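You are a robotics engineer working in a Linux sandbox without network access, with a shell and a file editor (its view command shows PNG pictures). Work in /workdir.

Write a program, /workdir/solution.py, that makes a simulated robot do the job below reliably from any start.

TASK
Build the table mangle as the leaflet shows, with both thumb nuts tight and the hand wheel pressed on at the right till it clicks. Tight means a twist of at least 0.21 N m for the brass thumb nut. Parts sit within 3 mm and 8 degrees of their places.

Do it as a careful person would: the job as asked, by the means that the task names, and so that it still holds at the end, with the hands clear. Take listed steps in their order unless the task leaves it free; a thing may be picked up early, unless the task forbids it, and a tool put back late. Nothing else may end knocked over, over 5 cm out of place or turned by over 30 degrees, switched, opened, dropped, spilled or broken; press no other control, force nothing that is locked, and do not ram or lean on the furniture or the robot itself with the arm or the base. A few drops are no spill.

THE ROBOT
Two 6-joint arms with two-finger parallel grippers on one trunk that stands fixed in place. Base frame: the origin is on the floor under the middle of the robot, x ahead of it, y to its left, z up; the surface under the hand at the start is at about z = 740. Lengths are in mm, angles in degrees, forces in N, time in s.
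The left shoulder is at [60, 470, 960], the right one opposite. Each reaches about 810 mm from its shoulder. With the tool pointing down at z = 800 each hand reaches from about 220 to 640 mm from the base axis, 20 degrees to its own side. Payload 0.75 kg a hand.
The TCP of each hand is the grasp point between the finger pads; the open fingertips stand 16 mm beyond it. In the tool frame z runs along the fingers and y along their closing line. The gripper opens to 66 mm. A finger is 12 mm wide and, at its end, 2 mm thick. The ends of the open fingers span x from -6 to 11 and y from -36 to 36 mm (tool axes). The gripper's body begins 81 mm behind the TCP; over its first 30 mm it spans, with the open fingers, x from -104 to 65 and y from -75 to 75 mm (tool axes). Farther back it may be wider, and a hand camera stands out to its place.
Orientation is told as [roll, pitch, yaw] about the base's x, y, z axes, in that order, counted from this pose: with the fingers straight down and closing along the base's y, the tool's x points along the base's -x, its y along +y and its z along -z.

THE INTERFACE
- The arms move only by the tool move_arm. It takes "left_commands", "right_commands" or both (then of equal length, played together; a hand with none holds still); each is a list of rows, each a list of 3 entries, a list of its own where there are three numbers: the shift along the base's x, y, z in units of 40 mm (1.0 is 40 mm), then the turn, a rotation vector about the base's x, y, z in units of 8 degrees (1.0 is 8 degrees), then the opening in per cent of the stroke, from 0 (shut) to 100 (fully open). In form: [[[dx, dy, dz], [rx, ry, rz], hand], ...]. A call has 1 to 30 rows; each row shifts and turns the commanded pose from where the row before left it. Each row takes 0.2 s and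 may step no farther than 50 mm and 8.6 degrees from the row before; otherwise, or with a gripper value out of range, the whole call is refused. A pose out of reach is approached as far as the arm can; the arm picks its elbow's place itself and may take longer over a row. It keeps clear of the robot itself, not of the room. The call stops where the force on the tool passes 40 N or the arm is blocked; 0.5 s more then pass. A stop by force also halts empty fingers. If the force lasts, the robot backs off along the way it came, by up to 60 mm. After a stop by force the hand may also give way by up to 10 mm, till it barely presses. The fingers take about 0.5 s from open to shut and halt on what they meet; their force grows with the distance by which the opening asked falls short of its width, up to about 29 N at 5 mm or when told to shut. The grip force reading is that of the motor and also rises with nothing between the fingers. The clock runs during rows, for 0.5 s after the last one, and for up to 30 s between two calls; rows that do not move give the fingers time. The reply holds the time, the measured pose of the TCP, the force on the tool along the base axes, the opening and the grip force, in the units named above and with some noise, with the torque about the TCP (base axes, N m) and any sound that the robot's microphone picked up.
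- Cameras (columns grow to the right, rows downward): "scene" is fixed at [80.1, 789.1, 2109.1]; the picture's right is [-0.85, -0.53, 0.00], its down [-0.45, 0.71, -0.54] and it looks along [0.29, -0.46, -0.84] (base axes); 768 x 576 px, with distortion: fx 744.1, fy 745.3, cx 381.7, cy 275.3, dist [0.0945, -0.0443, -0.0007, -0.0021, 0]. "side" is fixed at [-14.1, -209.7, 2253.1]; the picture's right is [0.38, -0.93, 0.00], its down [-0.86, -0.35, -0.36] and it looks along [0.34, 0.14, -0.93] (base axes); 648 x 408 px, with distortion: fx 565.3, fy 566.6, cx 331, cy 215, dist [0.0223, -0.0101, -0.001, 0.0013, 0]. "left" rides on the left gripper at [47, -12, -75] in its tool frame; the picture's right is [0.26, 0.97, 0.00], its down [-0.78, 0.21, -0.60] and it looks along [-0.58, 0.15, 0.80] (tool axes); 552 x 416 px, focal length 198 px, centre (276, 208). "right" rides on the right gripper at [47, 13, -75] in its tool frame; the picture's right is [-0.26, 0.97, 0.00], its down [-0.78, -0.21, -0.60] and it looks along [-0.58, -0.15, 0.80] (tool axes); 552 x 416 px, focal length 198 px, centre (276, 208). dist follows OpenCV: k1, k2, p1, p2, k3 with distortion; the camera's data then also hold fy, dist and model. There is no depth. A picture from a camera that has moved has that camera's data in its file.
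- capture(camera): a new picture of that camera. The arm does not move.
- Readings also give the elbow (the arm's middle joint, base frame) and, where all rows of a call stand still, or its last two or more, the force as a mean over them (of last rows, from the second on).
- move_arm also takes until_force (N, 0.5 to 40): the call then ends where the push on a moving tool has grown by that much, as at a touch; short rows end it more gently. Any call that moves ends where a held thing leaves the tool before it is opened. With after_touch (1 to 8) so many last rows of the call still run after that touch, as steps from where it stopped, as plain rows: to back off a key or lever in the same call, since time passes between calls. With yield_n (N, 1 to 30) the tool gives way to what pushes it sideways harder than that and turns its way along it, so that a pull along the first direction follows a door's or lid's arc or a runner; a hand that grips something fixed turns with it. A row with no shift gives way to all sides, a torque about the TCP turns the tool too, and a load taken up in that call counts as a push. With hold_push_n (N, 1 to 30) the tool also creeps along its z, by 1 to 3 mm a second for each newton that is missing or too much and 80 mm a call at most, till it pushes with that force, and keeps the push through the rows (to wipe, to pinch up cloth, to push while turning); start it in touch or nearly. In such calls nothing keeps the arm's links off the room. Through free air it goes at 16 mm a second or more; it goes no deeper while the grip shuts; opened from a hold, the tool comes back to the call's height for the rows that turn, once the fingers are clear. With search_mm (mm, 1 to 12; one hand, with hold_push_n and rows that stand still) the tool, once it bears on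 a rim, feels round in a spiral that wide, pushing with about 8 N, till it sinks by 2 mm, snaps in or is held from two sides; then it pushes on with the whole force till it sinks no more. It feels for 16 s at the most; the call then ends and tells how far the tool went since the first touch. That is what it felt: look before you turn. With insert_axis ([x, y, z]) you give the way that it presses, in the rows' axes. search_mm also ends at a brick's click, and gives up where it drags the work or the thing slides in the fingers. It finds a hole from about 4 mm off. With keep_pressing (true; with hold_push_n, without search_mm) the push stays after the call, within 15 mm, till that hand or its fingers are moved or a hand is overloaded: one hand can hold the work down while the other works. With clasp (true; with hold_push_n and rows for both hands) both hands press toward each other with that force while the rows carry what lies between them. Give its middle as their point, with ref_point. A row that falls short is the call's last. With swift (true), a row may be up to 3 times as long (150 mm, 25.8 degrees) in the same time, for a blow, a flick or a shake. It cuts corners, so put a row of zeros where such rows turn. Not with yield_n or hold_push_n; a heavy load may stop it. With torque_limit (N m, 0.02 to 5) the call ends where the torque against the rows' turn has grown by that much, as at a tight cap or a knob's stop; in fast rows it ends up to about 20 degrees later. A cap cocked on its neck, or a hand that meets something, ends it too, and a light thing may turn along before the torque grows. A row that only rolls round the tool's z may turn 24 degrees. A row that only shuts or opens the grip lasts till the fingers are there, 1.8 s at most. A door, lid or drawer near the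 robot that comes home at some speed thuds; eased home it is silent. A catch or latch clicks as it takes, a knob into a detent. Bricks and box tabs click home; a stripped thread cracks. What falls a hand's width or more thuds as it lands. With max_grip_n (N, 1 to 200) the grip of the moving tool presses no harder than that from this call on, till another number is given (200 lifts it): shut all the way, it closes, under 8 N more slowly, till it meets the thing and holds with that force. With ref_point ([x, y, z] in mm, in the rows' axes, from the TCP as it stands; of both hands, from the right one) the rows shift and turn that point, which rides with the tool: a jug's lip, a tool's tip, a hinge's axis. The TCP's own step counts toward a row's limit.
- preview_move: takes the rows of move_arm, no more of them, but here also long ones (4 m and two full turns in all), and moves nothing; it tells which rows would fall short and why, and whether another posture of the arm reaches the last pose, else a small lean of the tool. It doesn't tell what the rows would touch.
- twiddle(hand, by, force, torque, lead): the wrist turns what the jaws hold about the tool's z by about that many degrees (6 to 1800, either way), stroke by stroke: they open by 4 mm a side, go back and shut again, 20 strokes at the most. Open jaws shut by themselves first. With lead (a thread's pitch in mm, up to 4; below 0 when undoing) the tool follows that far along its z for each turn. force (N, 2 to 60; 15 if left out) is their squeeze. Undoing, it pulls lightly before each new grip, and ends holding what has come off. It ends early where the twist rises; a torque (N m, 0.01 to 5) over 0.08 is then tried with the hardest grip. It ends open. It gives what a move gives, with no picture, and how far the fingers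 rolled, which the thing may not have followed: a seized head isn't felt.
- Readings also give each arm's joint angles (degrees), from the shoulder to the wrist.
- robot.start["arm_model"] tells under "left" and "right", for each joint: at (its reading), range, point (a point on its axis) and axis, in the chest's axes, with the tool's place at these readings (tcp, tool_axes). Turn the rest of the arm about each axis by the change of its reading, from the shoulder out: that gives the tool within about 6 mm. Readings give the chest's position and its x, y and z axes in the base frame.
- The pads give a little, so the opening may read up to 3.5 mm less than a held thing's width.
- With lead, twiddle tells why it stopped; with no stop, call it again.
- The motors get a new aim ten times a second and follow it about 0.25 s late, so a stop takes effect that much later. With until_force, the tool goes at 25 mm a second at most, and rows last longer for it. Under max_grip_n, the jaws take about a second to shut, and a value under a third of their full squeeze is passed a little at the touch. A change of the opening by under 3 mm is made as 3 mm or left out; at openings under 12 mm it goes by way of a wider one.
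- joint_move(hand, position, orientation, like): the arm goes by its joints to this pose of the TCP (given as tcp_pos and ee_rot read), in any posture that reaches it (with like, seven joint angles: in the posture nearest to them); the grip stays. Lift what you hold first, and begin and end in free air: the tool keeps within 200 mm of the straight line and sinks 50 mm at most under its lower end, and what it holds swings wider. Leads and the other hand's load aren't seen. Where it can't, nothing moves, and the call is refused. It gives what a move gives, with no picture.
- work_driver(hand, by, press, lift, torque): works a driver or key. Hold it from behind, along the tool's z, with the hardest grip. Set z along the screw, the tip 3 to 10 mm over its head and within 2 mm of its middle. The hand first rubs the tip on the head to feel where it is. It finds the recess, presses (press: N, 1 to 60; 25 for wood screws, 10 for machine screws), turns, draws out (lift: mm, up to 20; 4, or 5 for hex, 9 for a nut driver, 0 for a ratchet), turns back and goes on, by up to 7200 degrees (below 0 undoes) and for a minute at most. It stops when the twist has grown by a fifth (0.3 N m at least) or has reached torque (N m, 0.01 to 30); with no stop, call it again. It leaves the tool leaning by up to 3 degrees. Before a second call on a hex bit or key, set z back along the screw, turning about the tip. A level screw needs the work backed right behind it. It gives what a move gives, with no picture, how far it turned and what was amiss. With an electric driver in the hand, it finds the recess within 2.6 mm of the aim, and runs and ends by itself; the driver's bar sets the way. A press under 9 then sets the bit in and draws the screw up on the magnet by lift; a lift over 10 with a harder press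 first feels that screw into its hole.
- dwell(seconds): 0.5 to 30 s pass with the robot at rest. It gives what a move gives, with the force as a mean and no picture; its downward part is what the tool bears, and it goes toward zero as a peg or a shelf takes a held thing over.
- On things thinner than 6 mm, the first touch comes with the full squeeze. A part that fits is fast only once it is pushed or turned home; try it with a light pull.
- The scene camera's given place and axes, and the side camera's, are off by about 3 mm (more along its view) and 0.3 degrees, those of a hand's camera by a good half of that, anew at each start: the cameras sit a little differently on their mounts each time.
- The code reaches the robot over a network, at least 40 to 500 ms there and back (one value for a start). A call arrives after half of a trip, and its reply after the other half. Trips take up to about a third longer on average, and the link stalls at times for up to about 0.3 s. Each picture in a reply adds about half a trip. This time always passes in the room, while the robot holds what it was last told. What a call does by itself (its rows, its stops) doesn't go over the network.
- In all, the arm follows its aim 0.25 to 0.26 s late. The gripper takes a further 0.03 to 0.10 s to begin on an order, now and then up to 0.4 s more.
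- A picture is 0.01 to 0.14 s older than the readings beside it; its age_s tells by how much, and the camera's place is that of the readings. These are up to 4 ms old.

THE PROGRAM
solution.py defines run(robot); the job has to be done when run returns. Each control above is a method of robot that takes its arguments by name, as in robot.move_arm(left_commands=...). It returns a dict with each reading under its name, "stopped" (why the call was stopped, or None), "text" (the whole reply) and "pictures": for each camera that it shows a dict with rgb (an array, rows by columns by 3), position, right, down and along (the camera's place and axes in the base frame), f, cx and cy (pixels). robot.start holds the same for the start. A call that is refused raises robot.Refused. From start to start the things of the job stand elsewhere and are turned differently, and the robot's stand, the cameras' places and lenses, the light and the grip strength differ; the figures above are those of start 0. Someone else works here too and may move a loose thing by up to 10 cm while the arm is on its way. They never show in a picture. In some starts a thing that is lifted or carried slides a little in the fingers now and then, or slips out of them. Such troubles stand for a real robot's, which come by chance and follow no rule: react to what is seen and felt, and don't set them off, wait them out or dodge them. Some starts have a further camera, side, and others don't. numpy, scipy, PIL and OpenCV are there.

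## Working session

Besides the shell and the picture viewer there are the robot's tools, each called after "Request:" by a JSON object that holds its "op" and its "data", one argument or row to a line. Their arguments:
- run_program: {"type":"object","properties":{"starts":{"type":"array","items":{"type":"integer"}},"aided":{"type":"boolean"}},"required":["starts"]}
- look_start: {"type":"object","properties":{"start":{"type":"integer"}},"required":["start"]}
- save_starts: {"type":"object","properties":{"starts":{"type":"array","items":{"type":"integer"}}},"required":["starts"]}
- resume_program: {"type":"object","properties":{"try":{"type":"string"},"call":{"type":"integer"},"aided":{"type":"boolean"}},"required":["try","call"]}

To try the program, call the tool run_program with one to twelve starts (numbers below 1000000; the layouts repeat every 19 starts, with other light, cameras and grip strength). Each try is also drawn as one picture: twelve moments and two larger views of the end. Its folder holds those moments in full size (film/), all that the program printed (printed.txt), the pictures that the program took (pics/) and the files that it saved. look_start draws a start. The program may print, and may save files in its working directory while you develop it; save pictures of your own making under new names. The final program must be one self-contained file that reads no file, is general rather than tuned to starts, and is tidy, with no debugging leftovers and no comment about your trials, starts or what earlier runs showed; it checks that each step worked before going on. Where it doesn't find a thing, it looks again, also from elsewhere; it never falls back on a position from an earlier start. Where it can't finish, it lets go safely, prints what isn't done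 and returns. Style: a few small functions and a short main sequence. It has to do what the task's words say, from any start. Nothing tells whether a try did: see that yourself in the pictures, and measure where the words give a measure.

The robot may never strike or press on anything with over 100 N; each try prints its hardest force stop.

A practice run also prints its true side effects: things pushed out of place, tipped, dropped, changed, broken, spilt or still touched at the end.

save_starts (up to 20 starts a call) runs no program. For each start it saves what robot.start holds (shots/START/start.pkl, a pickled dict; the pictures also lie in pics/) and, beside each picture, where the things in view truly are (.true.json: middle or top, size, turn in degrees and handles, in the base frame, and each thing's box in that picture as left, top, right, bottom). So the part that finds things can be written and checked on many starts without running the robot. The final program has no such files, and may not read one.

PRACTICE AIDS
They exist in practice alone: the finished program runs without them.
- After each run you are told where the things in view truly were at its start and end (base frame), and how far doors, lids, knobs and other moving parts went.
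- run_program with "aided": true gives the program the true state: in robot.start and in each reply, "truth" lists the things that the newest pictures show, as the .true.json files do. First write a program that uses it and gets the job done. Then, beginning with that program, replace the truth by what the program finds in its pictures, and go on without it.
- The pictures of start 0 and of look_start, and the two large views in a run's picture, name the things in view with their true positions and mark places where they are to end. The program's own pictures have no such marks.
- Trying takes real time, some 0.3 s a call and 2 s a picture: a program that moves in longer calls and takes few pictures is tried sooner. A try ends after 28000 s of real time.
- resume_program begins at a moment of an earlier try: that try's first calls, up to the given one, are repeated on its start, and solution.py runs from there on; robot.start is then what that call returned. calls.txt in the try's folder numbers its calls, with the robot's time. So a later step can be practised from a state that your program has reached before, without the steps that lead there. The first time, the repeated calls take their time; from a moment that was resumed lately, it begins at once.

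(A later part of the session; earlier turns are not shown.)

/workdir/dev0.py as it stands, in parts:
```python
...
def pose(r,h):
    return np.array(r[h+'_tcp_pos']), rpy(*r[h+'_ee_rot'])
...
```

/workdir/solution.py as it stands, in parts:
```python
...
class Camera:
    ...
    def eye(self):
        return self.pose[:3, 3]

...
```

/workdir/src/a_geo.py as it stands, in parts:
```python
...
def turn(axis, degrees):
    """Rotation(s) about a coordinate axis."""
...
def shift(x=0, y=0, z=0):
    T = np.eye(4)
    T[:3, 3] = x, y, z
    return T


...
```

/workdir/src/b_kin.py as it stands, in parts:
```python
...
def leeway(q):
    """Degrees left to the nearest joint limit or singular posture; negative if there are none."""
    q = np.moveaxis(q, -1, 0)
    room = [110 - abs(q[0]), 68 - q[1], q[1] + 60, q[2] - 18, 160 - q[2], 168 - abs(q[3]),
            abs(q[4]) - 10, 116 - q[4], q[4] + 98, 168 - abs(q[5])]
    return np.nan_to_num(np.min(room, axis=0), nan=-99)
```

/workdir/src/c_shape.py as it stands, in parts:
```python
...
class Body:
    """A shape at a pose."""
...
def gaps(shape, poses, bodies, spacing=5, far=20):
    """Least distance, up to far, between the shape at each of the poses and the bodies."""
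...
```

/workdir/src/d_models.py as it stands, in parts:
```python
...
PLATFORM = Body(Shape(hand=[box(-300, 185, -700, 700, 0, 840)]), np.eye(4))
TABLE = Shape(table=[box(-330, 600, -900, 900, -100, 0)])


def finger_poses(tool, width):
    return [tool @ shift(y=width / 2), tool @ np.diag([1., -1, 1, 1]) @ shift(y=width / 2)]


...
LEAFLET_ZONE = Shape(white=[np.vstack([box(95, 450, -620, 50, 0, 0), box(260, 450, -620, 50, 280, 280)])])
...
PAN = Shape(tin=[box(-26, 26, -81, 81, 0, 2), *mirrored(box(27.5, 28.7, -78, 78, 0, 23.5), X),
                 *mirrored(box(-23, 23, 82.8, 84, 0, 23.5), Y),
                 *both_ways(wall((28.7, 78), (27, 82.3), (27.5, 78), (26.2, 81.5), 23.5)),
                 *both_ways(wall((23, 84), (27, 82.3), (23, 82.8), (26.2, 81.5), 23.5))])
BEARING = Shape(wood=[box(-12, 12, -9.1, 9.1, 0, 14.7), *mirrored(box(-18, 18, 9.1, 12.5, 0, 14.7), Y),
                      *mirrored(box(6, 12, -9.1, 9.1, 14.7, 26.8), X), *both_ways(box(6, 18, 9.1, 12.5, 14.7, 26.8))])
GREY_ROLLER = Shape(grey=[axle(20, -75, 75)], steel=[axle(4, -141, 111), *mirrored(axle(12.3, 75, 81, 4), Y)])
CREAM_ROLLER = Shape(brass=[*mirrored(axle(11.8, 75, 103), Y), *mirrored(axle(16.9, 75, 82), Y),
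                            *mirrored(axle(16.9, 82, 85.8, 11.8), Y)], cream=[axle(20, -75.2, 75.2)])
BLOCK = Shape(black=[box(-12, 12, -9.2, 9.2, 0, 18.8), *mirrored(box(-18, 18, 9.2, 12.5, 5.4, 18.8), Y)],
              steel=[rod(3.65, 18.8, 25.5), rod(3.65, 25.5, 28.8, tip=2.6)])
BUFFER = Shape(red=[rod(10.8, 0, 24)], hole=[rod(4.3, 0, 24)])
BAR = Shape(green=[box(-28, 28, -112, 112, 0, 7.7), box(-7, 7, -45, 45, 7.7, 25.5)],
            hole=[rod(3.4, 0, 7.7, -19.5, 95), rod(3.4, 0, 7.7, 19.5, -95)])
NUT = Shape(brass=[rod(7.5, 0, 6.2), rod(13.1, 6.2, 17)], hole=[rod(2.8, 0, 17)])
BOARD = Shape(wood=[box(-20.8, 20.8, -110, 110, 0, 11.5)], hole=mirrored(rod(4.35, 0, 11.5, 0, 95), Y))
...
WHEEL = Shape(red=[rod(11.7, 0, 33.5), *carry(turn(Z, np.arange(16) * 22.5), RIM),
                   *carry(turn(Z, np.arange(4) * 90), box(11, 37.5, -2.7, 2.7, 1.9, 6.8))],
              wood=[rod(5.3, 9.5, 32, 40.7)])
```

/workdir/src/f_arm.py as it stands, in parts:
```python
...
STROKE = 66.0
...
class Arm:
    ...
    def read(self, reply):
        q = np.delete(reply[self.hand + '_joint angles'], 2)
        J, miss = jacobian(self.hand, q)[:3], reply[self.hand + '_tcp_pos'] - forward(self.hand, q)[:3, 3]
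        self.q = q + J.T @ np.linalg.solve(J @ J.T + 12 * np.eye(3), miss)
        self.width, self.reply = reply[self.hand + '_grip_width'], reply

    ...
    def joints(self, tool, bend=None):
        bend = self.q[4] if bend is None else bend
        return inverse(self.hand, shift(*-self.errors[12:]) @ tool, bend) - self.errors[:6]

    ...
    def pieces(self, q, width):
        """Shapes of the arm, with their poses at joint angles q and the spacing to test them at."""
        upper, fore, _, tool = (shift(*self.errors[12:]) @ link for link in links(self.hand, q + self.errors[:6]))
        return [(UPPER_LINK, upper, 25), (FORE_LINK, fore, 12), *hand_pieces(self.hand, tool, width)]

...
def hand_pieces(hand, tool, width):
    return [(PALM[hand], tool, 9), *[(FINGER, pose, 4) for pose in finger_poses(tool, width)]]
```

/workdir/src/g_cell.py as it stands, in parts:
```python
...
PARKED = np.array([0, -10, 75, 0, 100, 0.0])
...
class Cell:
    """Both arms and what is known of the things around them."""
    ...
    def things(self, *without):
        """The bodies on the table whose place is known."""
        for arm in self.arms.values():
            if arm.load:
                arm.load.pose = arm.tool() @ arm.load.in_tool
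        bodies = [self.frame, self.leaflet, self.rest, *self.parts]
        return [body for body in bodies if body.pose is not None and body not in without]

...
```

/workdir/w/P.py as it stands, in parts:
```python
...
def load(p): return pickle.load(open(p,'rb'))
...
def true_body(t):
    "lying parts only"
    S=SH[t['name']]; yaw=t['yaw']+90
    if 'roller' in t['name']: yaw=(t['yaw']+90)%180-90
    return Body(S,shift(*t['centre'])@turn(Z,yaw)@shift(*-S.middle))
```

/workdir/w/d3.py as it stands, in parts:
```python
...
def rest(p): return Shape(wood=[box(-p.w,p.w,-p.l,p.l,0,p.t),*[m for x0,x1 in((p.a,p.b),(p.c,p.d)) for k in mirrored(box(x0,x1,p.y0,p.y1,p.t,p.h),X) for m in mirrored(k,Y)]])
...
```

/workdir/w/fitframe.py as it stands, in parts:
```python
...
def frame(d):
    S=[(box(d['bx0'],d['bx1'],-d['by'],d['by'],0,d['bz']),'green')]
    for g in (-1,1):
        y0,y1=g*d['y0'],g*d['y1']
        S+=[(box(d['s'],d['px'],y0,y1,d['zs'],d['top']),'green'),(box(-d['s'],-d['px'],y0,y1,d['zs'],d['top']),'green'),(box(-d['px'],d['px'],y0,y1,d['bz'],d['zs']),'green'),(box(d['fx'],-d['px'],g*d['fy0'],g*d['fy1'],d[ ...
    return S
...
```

View /workdir/w/c.png

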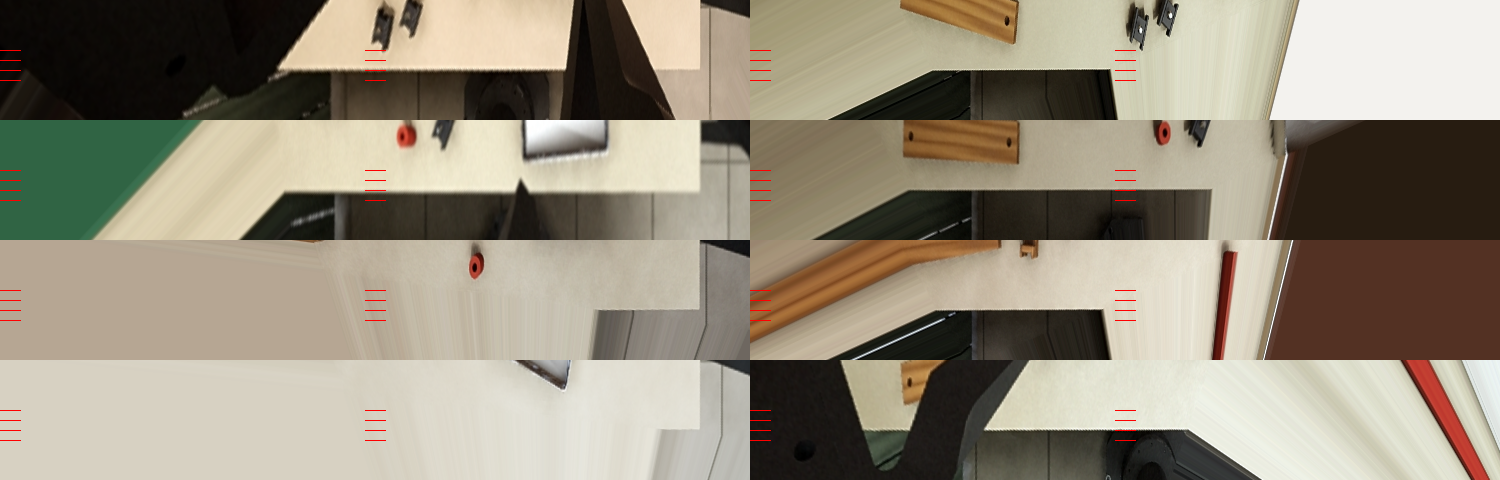

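```bash
cd /workdir; sed -i 's/TABLE = Shape(table=\[box(-330, 600, -900, 900, -100, 0)\])/TABLE = Shape(table=[box(-272, 450, -700, 700, -100, 0)])/' src/d_models.py
git mv 2>/dev/null; mv src/g_cell.py src/h_cell.py
cat > src/g_parts.py <<'EOF'
# ---------------------------------------------------------------- how parts are held and where they go

PAD = 3  # the middle of the pads, along the tool's x


class Part(Body):
    """A loose part. Its turns are the rotations that leave it looking the same."""

    def __init__(self, name, shape, turns, *grips):
        super().__init__(shape)
        self.name, self.turns, self.in_tool, self.seated = name, np.array(turns), None, False
        poses, widths, costs = map(np.array, zip(*itertools.chain(*grips)))
        free = hand_gap('left', poses, np.minimum(widths + 10, STROKE), [Body(shape, np.eye(4))], 5) > 2
        self.grips, self.widths, self.costs = poses[free], widths[free], costs[free]


def pinches(axis, width, spots, depths=((5, 0), (10, 0.5)), spins=(0,)):
    """Tool pose, width and cost of each way to pinch along the axis, at each spot (x, y, z, cost)."""
    facing = (turn(Z, -90), np.eye(4), turn(X, 90))[axis]
    return [(turn(Z, spin) @ shift(x, y, z) @ facing @ turn(Y, lean) @ turn(Z, roll) @ shift(-PAD, 0, -depth),
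             width, cost + extra)
            for (x, y, z, cost), (depth, extra), spin in itertools.product(spots, depths, spins)
            for lean in np.arange(0, 360, 6) for roll in (0, 180)]


def along_y(x, z, places, cost=0):
    """Spots along a long part; they cost more away from its middle."""
    return [(x, y, z, cost + (y / 35) ** 2) for y in places]


def hand_gap(hand, tools, widths, bodies, far):
    """Least distance of the hand from the bodies, at each tool pose and opening."""
    return np.min([gaps(shape, poses, bodies, spacing, far) for shape, poses, spacing in hand_pieces(hand, tools, widths)], axis=0)


def make_parts():
    half, upright, lying = turn(Z, [0, 180]), turn(Z, np.arange(0, 360, 10)), turn(Y, np.arange(0, 360, 5))
    middle = (-30, -15, 0, 15, 30)
    pairs = [part for _ in range(2) for part in (
        Part('bearing', BEARING, half, pinches(Y, 25, [(0, 0, 10, 0), (-9, 0, 13, 0.4), (-12, 0, 19, 0.9)])),
        Part('pressure block', BLOCK, half, pinches(Y, 25, [(0, 0, 12.5, 0), (-9, 0, 12.5, 0.5)])),
        Part('buffer', BUFFER, upright, pinches(Y, 21.6, [(0, 0, 14, 0), (0, 0, 19, 0.4)])),
        Part('thumb nut', NUT, upright, pinches(Y, 26, [(0, 0, 12, 0)])))]
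    return [Part('cream roller', CREAM_ROLLER, [*lying, *(half[1] @ lying)], pinches(X, 40, along_y(0, 0, middle))),
            Part('grey roller', GREY_ROLLER, lying, pinches(X, 40, along_y(0, 0, middle))),
            Part('top bar', BAR, half, pinches(X, 14, along_y(0, 18, middle)), pinches(Z, 7.7, along_y(-18, 3.8, middle, 0.5))),
            Part('hand wheel', WHEEL, half[:1], pinches(Y, 23.4, [(0, 0, 24, 0)], spins=range(0, 360, 30))),
            Part('drip pan', PAN, half, pinches(X, 1.2, along_y(-28.1, 16, (-55, -35, -15, 0, 15, 35, 55))),
                 pinches(X, 57.4, along_y(0, 15, (-55, -35, -15, 0, 15, 35, 55), 0.5))),
            Part('feed board', BOARD, half, pinches(X, 41.6, along_y(0, 8, (-45, -25, 0, 25, 45)), ((11, 0),)),
                 pinches(Z, 11.5, along_y(-8, 5.8, (-45, -25, 0, 25, 45)))),
            *pairs]


def way_down(seat, gate, above, short=0):
    """Poses of a part that is lowered to its seat: clear of it, about to enter, and where it is let go."""
    return [shift(z=height) @ seat for height in (above, gate, short)]


def pan_ways():
    """From the front; with its far side raised, the hand needs less reach."""
    tipped = [(a / 12, shift(-29, 0, 10) @ turn(Y, -a) @ shift(29)) for a in (0, 8, 16, 24)]
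    return [(cost, [shift(-105, 0, 45) @ T, shift(z=12) @ T, T]) for cost, T in tipped]


def slide_ways(side, floor, shorts):
    """Down between the posts; where the arm cannot follow all the way, the part slides the rest."""
    return [(short / 12 + abs(yaw) / 2, way_down(shift(0, 95 * side, floor) @ turn(Z, yaw), 168.5 - floor, 184 - floor, short))
            for short in shorts for yaw in (0, -2.5, 2.5)]


def buffer_ways(block):
    return [(short / 4, way_down(block @ shift(z=19), 12, 45, short)) for short in (0, 4)]


def roller_ways(height, gate):
    return [(abs(roll) / 30, [shift(z=218) @ turn(Y, roll), shift(z=gate) @ turn(Y, roll * (gate > 150)), shift(z=height)])
            for roll in (0, -20, 20)]


def bar_ways():
    return [(abs(a) / 6, way_down(shift(z=166 + 0.5 * abs(a)) @ turn(Y, a), 27, 42)) for a in (0, -5, 5, -10, 10)]


def nut_ways(side):
    return [(0, way_down(shift(-19.5 * side, 95 * side, 186), 6.5, 25))]


def board_ways():
    tipped = [(a / 6 + short / 8, shift(-52, 0, 66 + 0.2 * a) @ turn(Y, a), short) for a in (0, 4, 8) for short in (0, 4, 8)]
    return [(cost, [shift(-20, 0, 38) @ T, shift(z=19) @ T, shift(z=short) @ T]) for cost, T, short in tipped]


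def wheel_ways(roller):
    tip = roller @ shift(y=-141) @ turn(X, 90)
    return [(0, [tip @ shift(z=out) @ turn(Z, spin) for out in (25, 3, -25)]) for spin in range(0, 360, 15)]
EOF
python - <<'EOF'
s=open('/workdir/src/d_models.py').read()
s=s.replace('''def finger_poses(tool, width):
    return [tool @ shift(y=width / 2), tool @ np.diag([1., -1, 1, 1]) @ shift(y=width / 2)]''','''def finger_poses(tool, width):
    out = np.eye(4) + np.multiply.outer(width / 2, shift(y=1) - np.eye(4))
    return [tool @ out, tool @ np.diag([1., -1, 1, 1]) @ out]''')
open('/workdir/src/d_models.py','w').write(s)
EOF
cat > src/i_plan.py <<'EOF'
# ---------------------------------------------------------------- choosing arms and grips

BACK_OFF = 40


class Option:
    """An arm and a grip with which a part can go along a way and be let go at its end (or the reverse)."""

    def __init__(self, cost, arm, index, grip, width, way, bend):
        self.cost, self.arm, self.index, self.grip, self.width, self.way, self.bend = cost, arm, index, grip, width, way, bend


def options(arm, grips, widths, ways, obstacles, spare, most=900):
    """The best option for each grip that has one, by its index. spare is how much the fingers open."""
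    costs, poses = (np.array(column) for column in zip(*ways))
    poses = np.insert(poses, -1, (poses[:, -2] + poses[:, -1]) / 2, axis=1)
    g, w, bend = (a.ravel() for a in np.meshgrid(range(len(grips)), range(len(ways)), (1, -1), indexing='ij'))
    keep = leeway(arm.joints(poses[w, -1] @ grips[g], bend)) > 0
    g, w, bend = g[keep], w[keep], bend[keep]
    tools = poses[w] @ grips[g, None]
    tools = np.concatenate([tools, tools[:, -1:] @ [shift(z=-back) for back in (0, BACK_OFF / 2, BACK_OFF)]], 1)
    opening = np.minimum(widths[g, None] + spare * (np.arange(tools.shape[1]) >= poses.shape[1]), STROKE)
    q = arm.joints(tools, bend[:, None])
    cost = costs[w] + 5 / (np.maximum(leeway(q).min(1), 0) + 3)
    alive = np.flatnonzero((leeway(q).min(1) > 0) & (abs(np.diff(q, axis=1)).max((1, 2)) < 50))
    gap = np.full(len(g), 12.0)
    for spacing_factor in (6, 1):
        for k in range(tools.shape[1] - 1, -1, -1):
            for shape, at, spacing in arm.pieces(q[alive, k], opening[alive, k]):
                gap[alive] = np.minimum(gap[alive], gaps(shape, at, obstacles, spacing * spacing_factor, 12))
            alive = alive[gap[alive] > 1.5]
        order = alive[np.argsort((cost + 3 / np.maximum(gap, 1))[alive])]
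        rank = np.zeros(len(order), int)
        for index in set(g[order]):
            rank[g[order] == index] = np.arange((g[order] == index).sum())
        alive = order[rank < 2][:most]
    return {g[i]: Option(cost[i] + 3 / gap[i], arm, g[i], grips[g[i]], widths[g[i]], np.delete(poses[w[i]], -2, 0), bend[i])
            for i in alive[::-1]}
EOF
cat > w/pl.py <<'EOF'
exec(open('/workdir/w/P.py').read())
L=load('/workdir/w/layouts.pkl'); t=time.time(); PARTS=make_parts(); print('make',time.time()-t,[(p.name,len(p.grips)) for p in PARTS[:10]])
def setup(s):
    st=load(f'/workdir/shots/{s}/start.pkl'); c=Cell(types.SimpleNamespace(start=st))
    c.frame.pose=c.table.pose=shift(*{5:(640,100),15:(640,100),1:(590,150)}.get(s,(590,100)),740)
    for a in c.arms.values(): a.q=PARKED.copy()
    c.parts=PARTS
    for p in PARTS: p.pose=None; p.seated=False
    for t in L[s]:
        b=true_body(t); p=[p for p in PARTS if p.shape is b.shape and p.pose is None][0]; p.pose=b.pose
        if b.shape is CREAM_ROLLER: c.rest.pose=b.pose@shift(42.2,0,-28)
    c.unseen=[Body(LEAFLET_ZONE,c.frame.pose)]; return c
def steps(c):
    F=c.frame.pose; I=np.eye(4)
    S=[('drip pan',pan_ways(),shift(z=10))]+[('bearing',slide_ways(s,49,(0,25,50)),shift(0,95*s,49)) for s in(-1,1)]+[('grey roller',roller_ways(68,84),shift(z=68)),('cream roller',roller_ways(108,182),shift(z=108))]
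    S+=[('pressure block',slide_ways(s,120,(0,20)),shift(0,95*s,120)) for s in(-1,1)]+[('buffer',buffer_ways(shift(0,95*s,120)),shift(0,95*s,139)) for s in(-1,1)]
    S+=[('top bar',bar_ways(),shift(z=166))]+[('thumb nut',nut_ways(s),shift(-19.5*s,95*s,174)) for s in(-1,1)]+[('feed board',board_ways(),shift(-52,0,66)),('hand wheel',wheel_ways(shift(z=68)),shift(0,-116,68)@turn(X,90))]
    return [(n,[(k,F@np.array(w)) for k,w in ways],F@seat) for n,ways,seat in S]
def desc(o):
    T=o.way[-1]@o.grip; q=o.arm.joints(o.way@o.grip,o.bend)
    return f"{o.arm.hand[0]} c{o.cost:.1f} w{o.width:.0f} tilt{np.degrees(np.arccos(-T[2,2])):.0f} az{np.degrees(np.arctan2(T[1,2],T[0,2])):.0f} cam{'v^'[int(T[2,0]>0)]} lee{leeway(q).min():.0f}"
if __name__=='__main__':
  for s in map(int,sys.argv[1:]):
    c=setup(s); print('== layout',s)
    for name,ways,seat in steps(c):
        t=time.time(); p=[p for p in c.parts if p.name==name and not p.seated][0]; obs=c.things(p)+[c.table,PLATFORM]+c.unseen; txt=[]; direct=[]
        for a in c.arms.values():
            put=options(a,p.grips,p.widths,[(k,w@T) for k,w in ways for T in p.turns],obs,8)
            get=options(a,p.grips,p.widths,[(0,[shift(z=30)@p.pose@T,p.pose@T]) for T in p.turns],obs,14)
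            direct+=[(put[i].cost+get[i].cost+p.costs[i],put[i],get[i]) for i in put if i in get]
            txt.append(f'{a.hand[0]}: put {len(put)}'+(f' [{desc(min(put.values(),key=lambda o:o.cost+p.costs[o.index]))}]' if put else '')+f' get {len(get)}')
        d=min(direct,key=lambda x:x[0]) if direct else None
        print(f'{name:15s}{time.time()-t:4.1f}s',*txt,*(['| DIRECT %.1f'%d[0],desc(d[1]),'<-',desc(d[2])] if d else ['| ---']),flush=True); p.pose=seat; p.seated=True
EOF
time python w/pl.py 2
```

```text
make 2.8560025691986084 [('cream roller', 752), ('grey roller', 676), ('top bar', 392), ('hand wheel', 1068), ('drip pan', 1655), ('feed board', 1106), ('bearing', 720), ('pressure block', 480), ('buffer', 480), ('thumb nut', 240)]
== layout 2
drip pan        4.8s l: put 160 [l c2.1 w1 tilt14 az-57 camv lee10] get 0 r: put 0 get 463 | ---
bearing         3.3s l: put 136 [l c2.2 w25 tilt60 az0 camv lee0] get 151 r: put 107 [r c2.3 w25 tilt60 az0 camv lee0] get 0 | DIRECT 3.2 l c1.7 w25 tilt54 az0 camv lee1 <- l c0.6 w25 tilt54 az-14 camv lee27
bearing         4.9s l: put 173 [l c0.8 w25 tilt60 az0 cam^ lee22] get 133 r: put 0 get 0 | DIRECT 2.7 l c0.8 w25 tilt48 az0 camv lee17 <- l c0.9 w25 tilt48 az-20 camv lee17
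grey roller    14.5s l: put 284 [l c0.5 w40 tilt45 az-8 cam^ lee19] get 406 r: put 0 get 0 | DIRECT 1.9 l c0.5 w40 tilt45 az0 camv lee17 <- l c0.9 w40 tilt15 az-17 camv lee7
cream roller   30.1s l: put 256 [l c0.8 w40 tilt23 az-32 camv lee13] get 524 r: put 0 get 0 | DIRECT 1.4 l c0.8 w40 tilt23 az-32 camv lee13 <- l c0.6 w40 tilt12 az73 camv lee17
pressure block  2.9s l: put 118 [l c2.7 w25 tilt66 az-0 camv lee8] get 54 r: put 103 [r c2.9 w25 tilt66 az-0 cam^ lee5] get 0 | DIRECT 5.2 l c3.3 w25 tilt48 az0 camv lee2 <- l c0.9 w25 tilt48 az-21 camv lee22
pressure block  3.2s l: put 234 [l c2.4 w25 tilt30 az-0 camv lee32] get 62 r: put 0 get 43 | DIRECT 3.3 l c1.5 w25 tilt18 az0 camv lee26 <- l c0.8 w25 tilt18 az-30 camv lee25
buffer          7.1s l: put 104 [l c1.4 w22 tilt66 az-0 camv lee8] get 118 r: put 80 [r c1.5 w22 tilt66 az-0 cam^ lee5] get 138 | DIRECT 2.5 l c1.3 w22 tilt54 az-0 camv lee7 <- l c0.8 w22 tilt54 az-80 camv lee14
buffer          8.5s l: put 242 [l c1.1 w22 tilt78 az-0 camv lee31] get 100 r: put 0 get 156 | DIRECT 2.2 l c0.9 w22 tilt36 az-0 camv lee31 <- l c0.8 w22 tilt36 az-61 camv lee11
top bar         3.4s l: put 257 [l c0.5 w14 tilt48 az-90 cam^ lee16] get 184 r: put 49 [r c0.8 w8 tilt90 az42 camv lee6] get 0 | DIRECT 1.6 l c0.6 w14 tilt42 az-90 cam^ lee11 <- l c0.5 w14 tilt42 az-85 cam^ lee26
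thumb nut       2.3s l: put 60 [l c0.5 w26 tilt54 az-60 camv lee17] get 0 r: put 68 [r c0.5 w26 tilt60 az60 cam^ lee18] get 34 | DIRECT 2.0 r c0.5 w26 tilt54 az30 camv lee19 <- r c1.0 w26 tilt54 az65 camv lee19
thumb nut       3.1s l: put 158 [l c0.4 w26 tilt78 az-60 camv lee38] get 0 r: put 0 get 34 | ---
feed board      6.1s l: put 414 [l c2.0 w12 tilt86 az-24 cam^ lee17] get 80 r: put 93 [r c2.6 w12 tilt84 az36 camv lee3] get 0 | ---
hand wheel      5.5s l: put 0 get 0 r: put 504 [r c0.7 w23 tilt50 az61 camv lee14] get 194 | DIRECT 1.2 r c0.7 w23 tilt62 az58 cam^ lee13 <- r c0.6 w23 tilt42 az6 camv lee14
real	1m42.843s
user	1m50.807s
sys	0m1.376s
```

```bash
cd /workdir; time python w/pl.py 5
```

```text
make 3.170781135559082 [('cream roller', 752), ('grey roller', 676), ('top bar', 392), ('hand wheel', 1068), ('drip pan', 1655), ('feed board', 1106), ('bearing', 720), ('pressure block', 480), ('buffer', 480), ('thumb nut', 240)]
== layout 5
drip pan        2.9s l: put 111 [l c2.5 w1 tilt24 az-50 camv lee6] get 0 r: put 0 get 466 | ---
bearing         0.3s l: put 1 [l c7.7 w25 tilt66 az-2 cam^ lee0] get 65 r: put 0 get 0 | ---
bearing         5.1s l: put 174 [l c0.8 w25 tilt60 az-0 camv lee18] get 160 r: put 0 get 0 | DIRECT 2.3 l c0.8 w25 tilt54 az0 camv lee17 <- l c0.6 w25 tilt54 az31 camv lee19
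grey roller    11.2s l: put 226 [l c0.6 w40 tilt46 az-17 camv lee13] get 250 r: put 0 get 0 | DIRECT 2.2 l c0.6 w40 tilt50 az-8 cam^ lee13 <- l c1.1 w40 tilt21 az-9 cam^ lee8
cream roller   24.4s l: put 228 [l c0.8 w40 tilt37 az-20 camv lee15] get 504 r: put 0 get 0 | DIRECT 1.8 l c0.8 w40 tilt37 az-20 camv lee15 <- l c0.5 w40 tilt13 az-60 camv lee17
pressure block  0.5s l: put 18 [l c4.7 w25 tilt72 az-2 camv lee1] get 80 r: put 0 get 0 | DIRECT 7.1 l c5.0 w25 tilt60 az-2 cam^ lee0 <- l c1.1 w25 tilt60 az-20 cam^ lee21
pressure block  3.4s l: put 198 [l c2.4 w25 tilt42 az0 camv lee27] get 58 r: put 0 get 67 | DIRECT 3.5 l c1.5 w25 tilt24 az0 cam^ lee20 <- l c1.0 w25 tilt24 az-34 cam^ lee13
buffer          3.8s l: put 0 get 108 r: put 0 get 92 | ---
buffer          8.4s l: put 210 [l c1.1 w22 tilt72 az-0 cam^ lee26] get 196 r: put 0 get 178 | DIRECT 2.0 l c1.1 w22 tilt66 az-0 camv lee22 <- l c0.8 w22 tilt66 az-43 camv lee19
top bar         2.4s l: put 144 [l c0.4 w8 tilt90 az-36 camv lee22] get 184 r: put 20 [r c1.0 w8 tilt90 az42 cam^ lee3] get 0 | DIRECT 3.6 l c2.4 w14 tilt55 az-83 camv lee8 <- l c0.5 w14 tilt54 az-85 camv lee18
thumb nut       1.9s l: put 34 [l c0.7 w26 tilt60 az-30 camv lee10] get 0 r: put 48 [r c0.7 w26 tilt72 az20 cam^ lee8] get 34 | ---
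thumb nut       3.1s l: put 144 [l c0.4 w26 tilt90 az-20 camv lee32] get 0 r: put 0 get 34 | ---
feed board      5.2s l: put 392 [l c2.0 w12 tilt86 az-24 camv lee13] get 80 r: put 26 [r c3.3 w12 tilt84 az42 camv lee1] get 0 | ---
hand wheel      4.4s l: put 0 get 0 r: put 520 [r c0.8 w23 tilt58 az52 camv lee8] get 100 | DIRECT 1.5 r c0.8 w23 tilt68 az46 cam^ lee8 <- r c0.7 w23 tilt48 az54 camv lee9
real	1m20.666s
user	1m26.733s
sys	0m1.004s
```

```bash
cd /workdir && ls -la . src w runs && wc -l src/*.py
```

```text
.:
total 88
drwxr-xr-x  9 agent agent  4096 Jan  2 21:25 .
drwxr-xr-x 22 root  root   4096 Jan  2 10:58 ..
drwxr-xr-x  2 agent agent  4096 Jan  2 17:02 __pycache__
-rw-r--r--  1 agent agent  4796 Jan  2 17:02 dev0.py
drwxr-xr-x  2 agent agent  4096 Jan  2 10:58 pics
drwxr-xr-x 17 agent agent  4096 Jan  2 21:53 runs
drwxr-xr-x 21 agent agent  4096 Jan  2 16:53 shots
-rw-r--r--  1 agent agent 43698 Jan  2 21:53 solution.py
drwxr-xr-x  2 agent agent  4096 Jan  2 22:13 src
drwxr-xr-x  3 agent agent  4096 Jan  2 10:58 start0
drwxr-xr-x  3 agent agent  4096 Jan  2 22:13 w

runs:
total 68
drwxr-xr-x 17 agent agent 4096 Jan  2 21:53 .
drwxr-xr-x  9 agent agent 4096 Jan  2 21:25 ..
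drwxr-xr-x  3 agent agent 4096 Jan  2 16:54 002_start2
drwxr-xr-x  4 agent agent 4096 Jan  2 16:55 003_start2
drwxr-xr-x  4 agent agent 4096 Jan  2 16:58 004_start2
drwxr-xr-x  4 agent agent 4096 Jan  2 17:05 005_start2
drwxr-xr-x  4 agent agent 4096 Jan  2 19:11 006_start2
drwxr-xr-x  4 agent agent 4096 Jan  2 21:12 007_start2
drwxr-xr-x  4 agent agent 4096 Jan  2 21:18 008_start2
drwxr-xr-x  4 agent agent 4096 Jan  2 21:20 009_start2
drwxr-xr-x  4 agent agent 4096 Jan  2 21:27 010_start2
drwxr-xr-x  4 agent agent 4096 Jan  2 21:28 011_start2
drwxr-xr-x  4 agent agent 4096 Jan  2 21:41 012_start2
drwxr-xr-x  4 agent agent 4096 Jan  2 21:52 013_start2
drwxr-xr-x  4 agent agent 4096 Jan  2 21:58 014_start20
drwxr-xr-x  4 agent agent 4096 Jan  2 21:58 014_start24
drwxr-xr-x  4 agent agent 4096 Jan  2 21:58 014_start26

src:
total 72
drwxr-xr-x 2 agent agent  4096 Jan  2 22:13 .
drwxr-xr-x 9 agent agent  4096 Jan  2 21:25 ..
-rw-r--r-- 1 agent agent  1794 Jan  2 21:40 a_geo.py
-rw-r--r-- 1 agent agent  2271 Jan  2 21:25 b_kin.py
-rw-r--r-- 1 agent agent  5905 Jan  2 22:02 c_shape.py
-rw-r--r-- 1 agent agent  4063 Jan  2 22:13 d_models.py
-rw-r--r-- 1 agent agent 11256 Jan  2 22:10 e_vision.py
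-rw-r--r-- 1 agent agent  7275 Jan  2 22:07 f_arm.py
-rw-r--r-- 1 agent agent  4942 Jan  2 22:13 g_parts.py
-rw-r--r-- 1 agent agent 11067 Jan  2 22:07 h_cell.py
-rw-r--r-- 1 agent agent  2194 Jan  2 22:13 i_plan.py

w:
total 126980
drwxr-xr-x 3 agent agent     4096 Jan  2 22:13 .
drwxr-xr-x 9 agent agent     4096 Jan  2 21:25 ..
-rw-r--r-- 1 agent agent     2390 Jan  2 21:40 P.py
drwxr-xr-x 2 agent agent     4096 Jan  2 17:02 __pycache__
-rw-r--r-- 1 agent agent     1650 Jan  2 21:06 allframes.py
-rw-r--r-- 1 agent agent      409 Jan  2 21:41 build.py
-rw-r--r-- 1 agent agent   709036 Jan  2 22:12 c.png
-rw-r--r-- 1 agent agent  2501200 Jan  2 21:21 c2.png
-rw-r--r-- 1 agent agent   184176 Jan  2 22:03 cal1.pkl
-rw-r--r-- 1 agent agent     1237 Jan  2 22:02 cal1.py
-rw-r--r-- 1 agent agent     2812 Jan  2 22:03 cal2.py
-rw-r--r-- 1 agent agent     1634 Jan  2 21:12 carve.py
-rw-r--r-- 1 agent agent  3172242 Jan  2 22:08 col.pkl
-rw-r--r-- 1 agent agent     2533 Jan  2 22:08 col.py
-rw-r--r-- 1 agent agent     1187 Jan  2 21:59 d1.py
-rw-r--r-- 1 agent agent     1923 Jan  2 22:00 d2.py
-rw-r--r-- 1 agent agent     1245 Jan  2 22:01 d3.py
-rw-r--r-- 1 agent agent     2281 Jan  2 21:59 dims.py
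-rw-r--r-- 1 agent agent      908 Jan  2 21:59 ds.py
-rw-r--r-- 1 agent agent     1038 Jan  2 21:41 fake.py
-rw-r--r-- 1 agent agent 44165150 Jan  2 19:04 ff.pkl
-rw-r--r-- 1 agent agent 66252761 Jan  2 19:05 ff2.pkl
-rw-r--r-- 1 agent agent     1095 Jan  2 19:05 ff2.py
-rw-r--r-- 1 agent agent  1068592 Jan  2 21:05 ff3.pkl
-rw-r--r-- 1 agent agent     1224 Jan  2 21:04 ff3.py
-rw-r--r-- 1 agent agent     3702 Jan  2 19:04 fitframe.py
-rw-r--r-- 1 agent agent     2845 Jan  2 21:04 fm_l.png
-rw-r--r-- 1 agent agent     2741 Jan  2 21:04 fm_r.png
-rw-r--r-- 1 agent agent     1186 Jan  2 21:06 frames.pkl
-rw-r--r-- 1 agent agent     4826 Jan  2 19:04 geo.py
-rw-r--r-- 1 agent agent     1313 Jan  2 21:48 hooks.py
-rw-r--r-- 1 agent agent     1807 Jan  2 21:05 kc.py
-rw-r--r-- 1 agent agent     1563 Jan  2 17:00 kin.py
-rw-r--r-- 1 agent agent    41718 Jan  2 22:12 layouts.pkl
-rw-r--r-- 1 agent agent      377 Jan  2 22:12 layouts.py
-rw-r--r-- 1 agent agent     2313 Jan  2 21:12 lib.py
-rw-r--r-- 1 agent agent  2668063 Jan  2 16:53 m0.png
-rw-r--r-- 1 agent agent  2844098 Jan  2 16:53 m1.png
-rw-r--r-- 1 agent agent  2692049 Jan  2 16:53 m2.png
-rw-r--r-- 1 agent agent   455869 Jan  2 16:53 m3.png
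-rw-r--r-- 1 agent agent     2740 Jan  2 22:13 pl.py
-rw-r--r-- 1 agent agent      816 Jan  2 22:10 recal.py
-rw-r--r-- 1 agent agent     2511 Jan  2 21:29 simctl.py
-rw-r--r-- 1 agent agent     1604 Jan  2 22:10 sp.py
-rw-r--r-- 1 agent agent      747 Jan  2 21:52 t1.py
-rw-r--r-- 1 agent agent      859 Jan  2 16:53 tab.py
-rw-r--r-- 1 agent agent     1654 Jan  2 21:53 tour.py
-rw-r--r-- 1 agent agent  3095066 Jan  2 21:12 vox.npy
   64 src/a_geo.py
   51 src/b_kin.py
  117 src/c_shape.py
   59 src/d_models.py
  213 src/e_vision.py
  136 src/f_arm.py
   96 src/g_parts.py
  204 src/h_cell.py
   38 src/i_plan.py
  978 total
```

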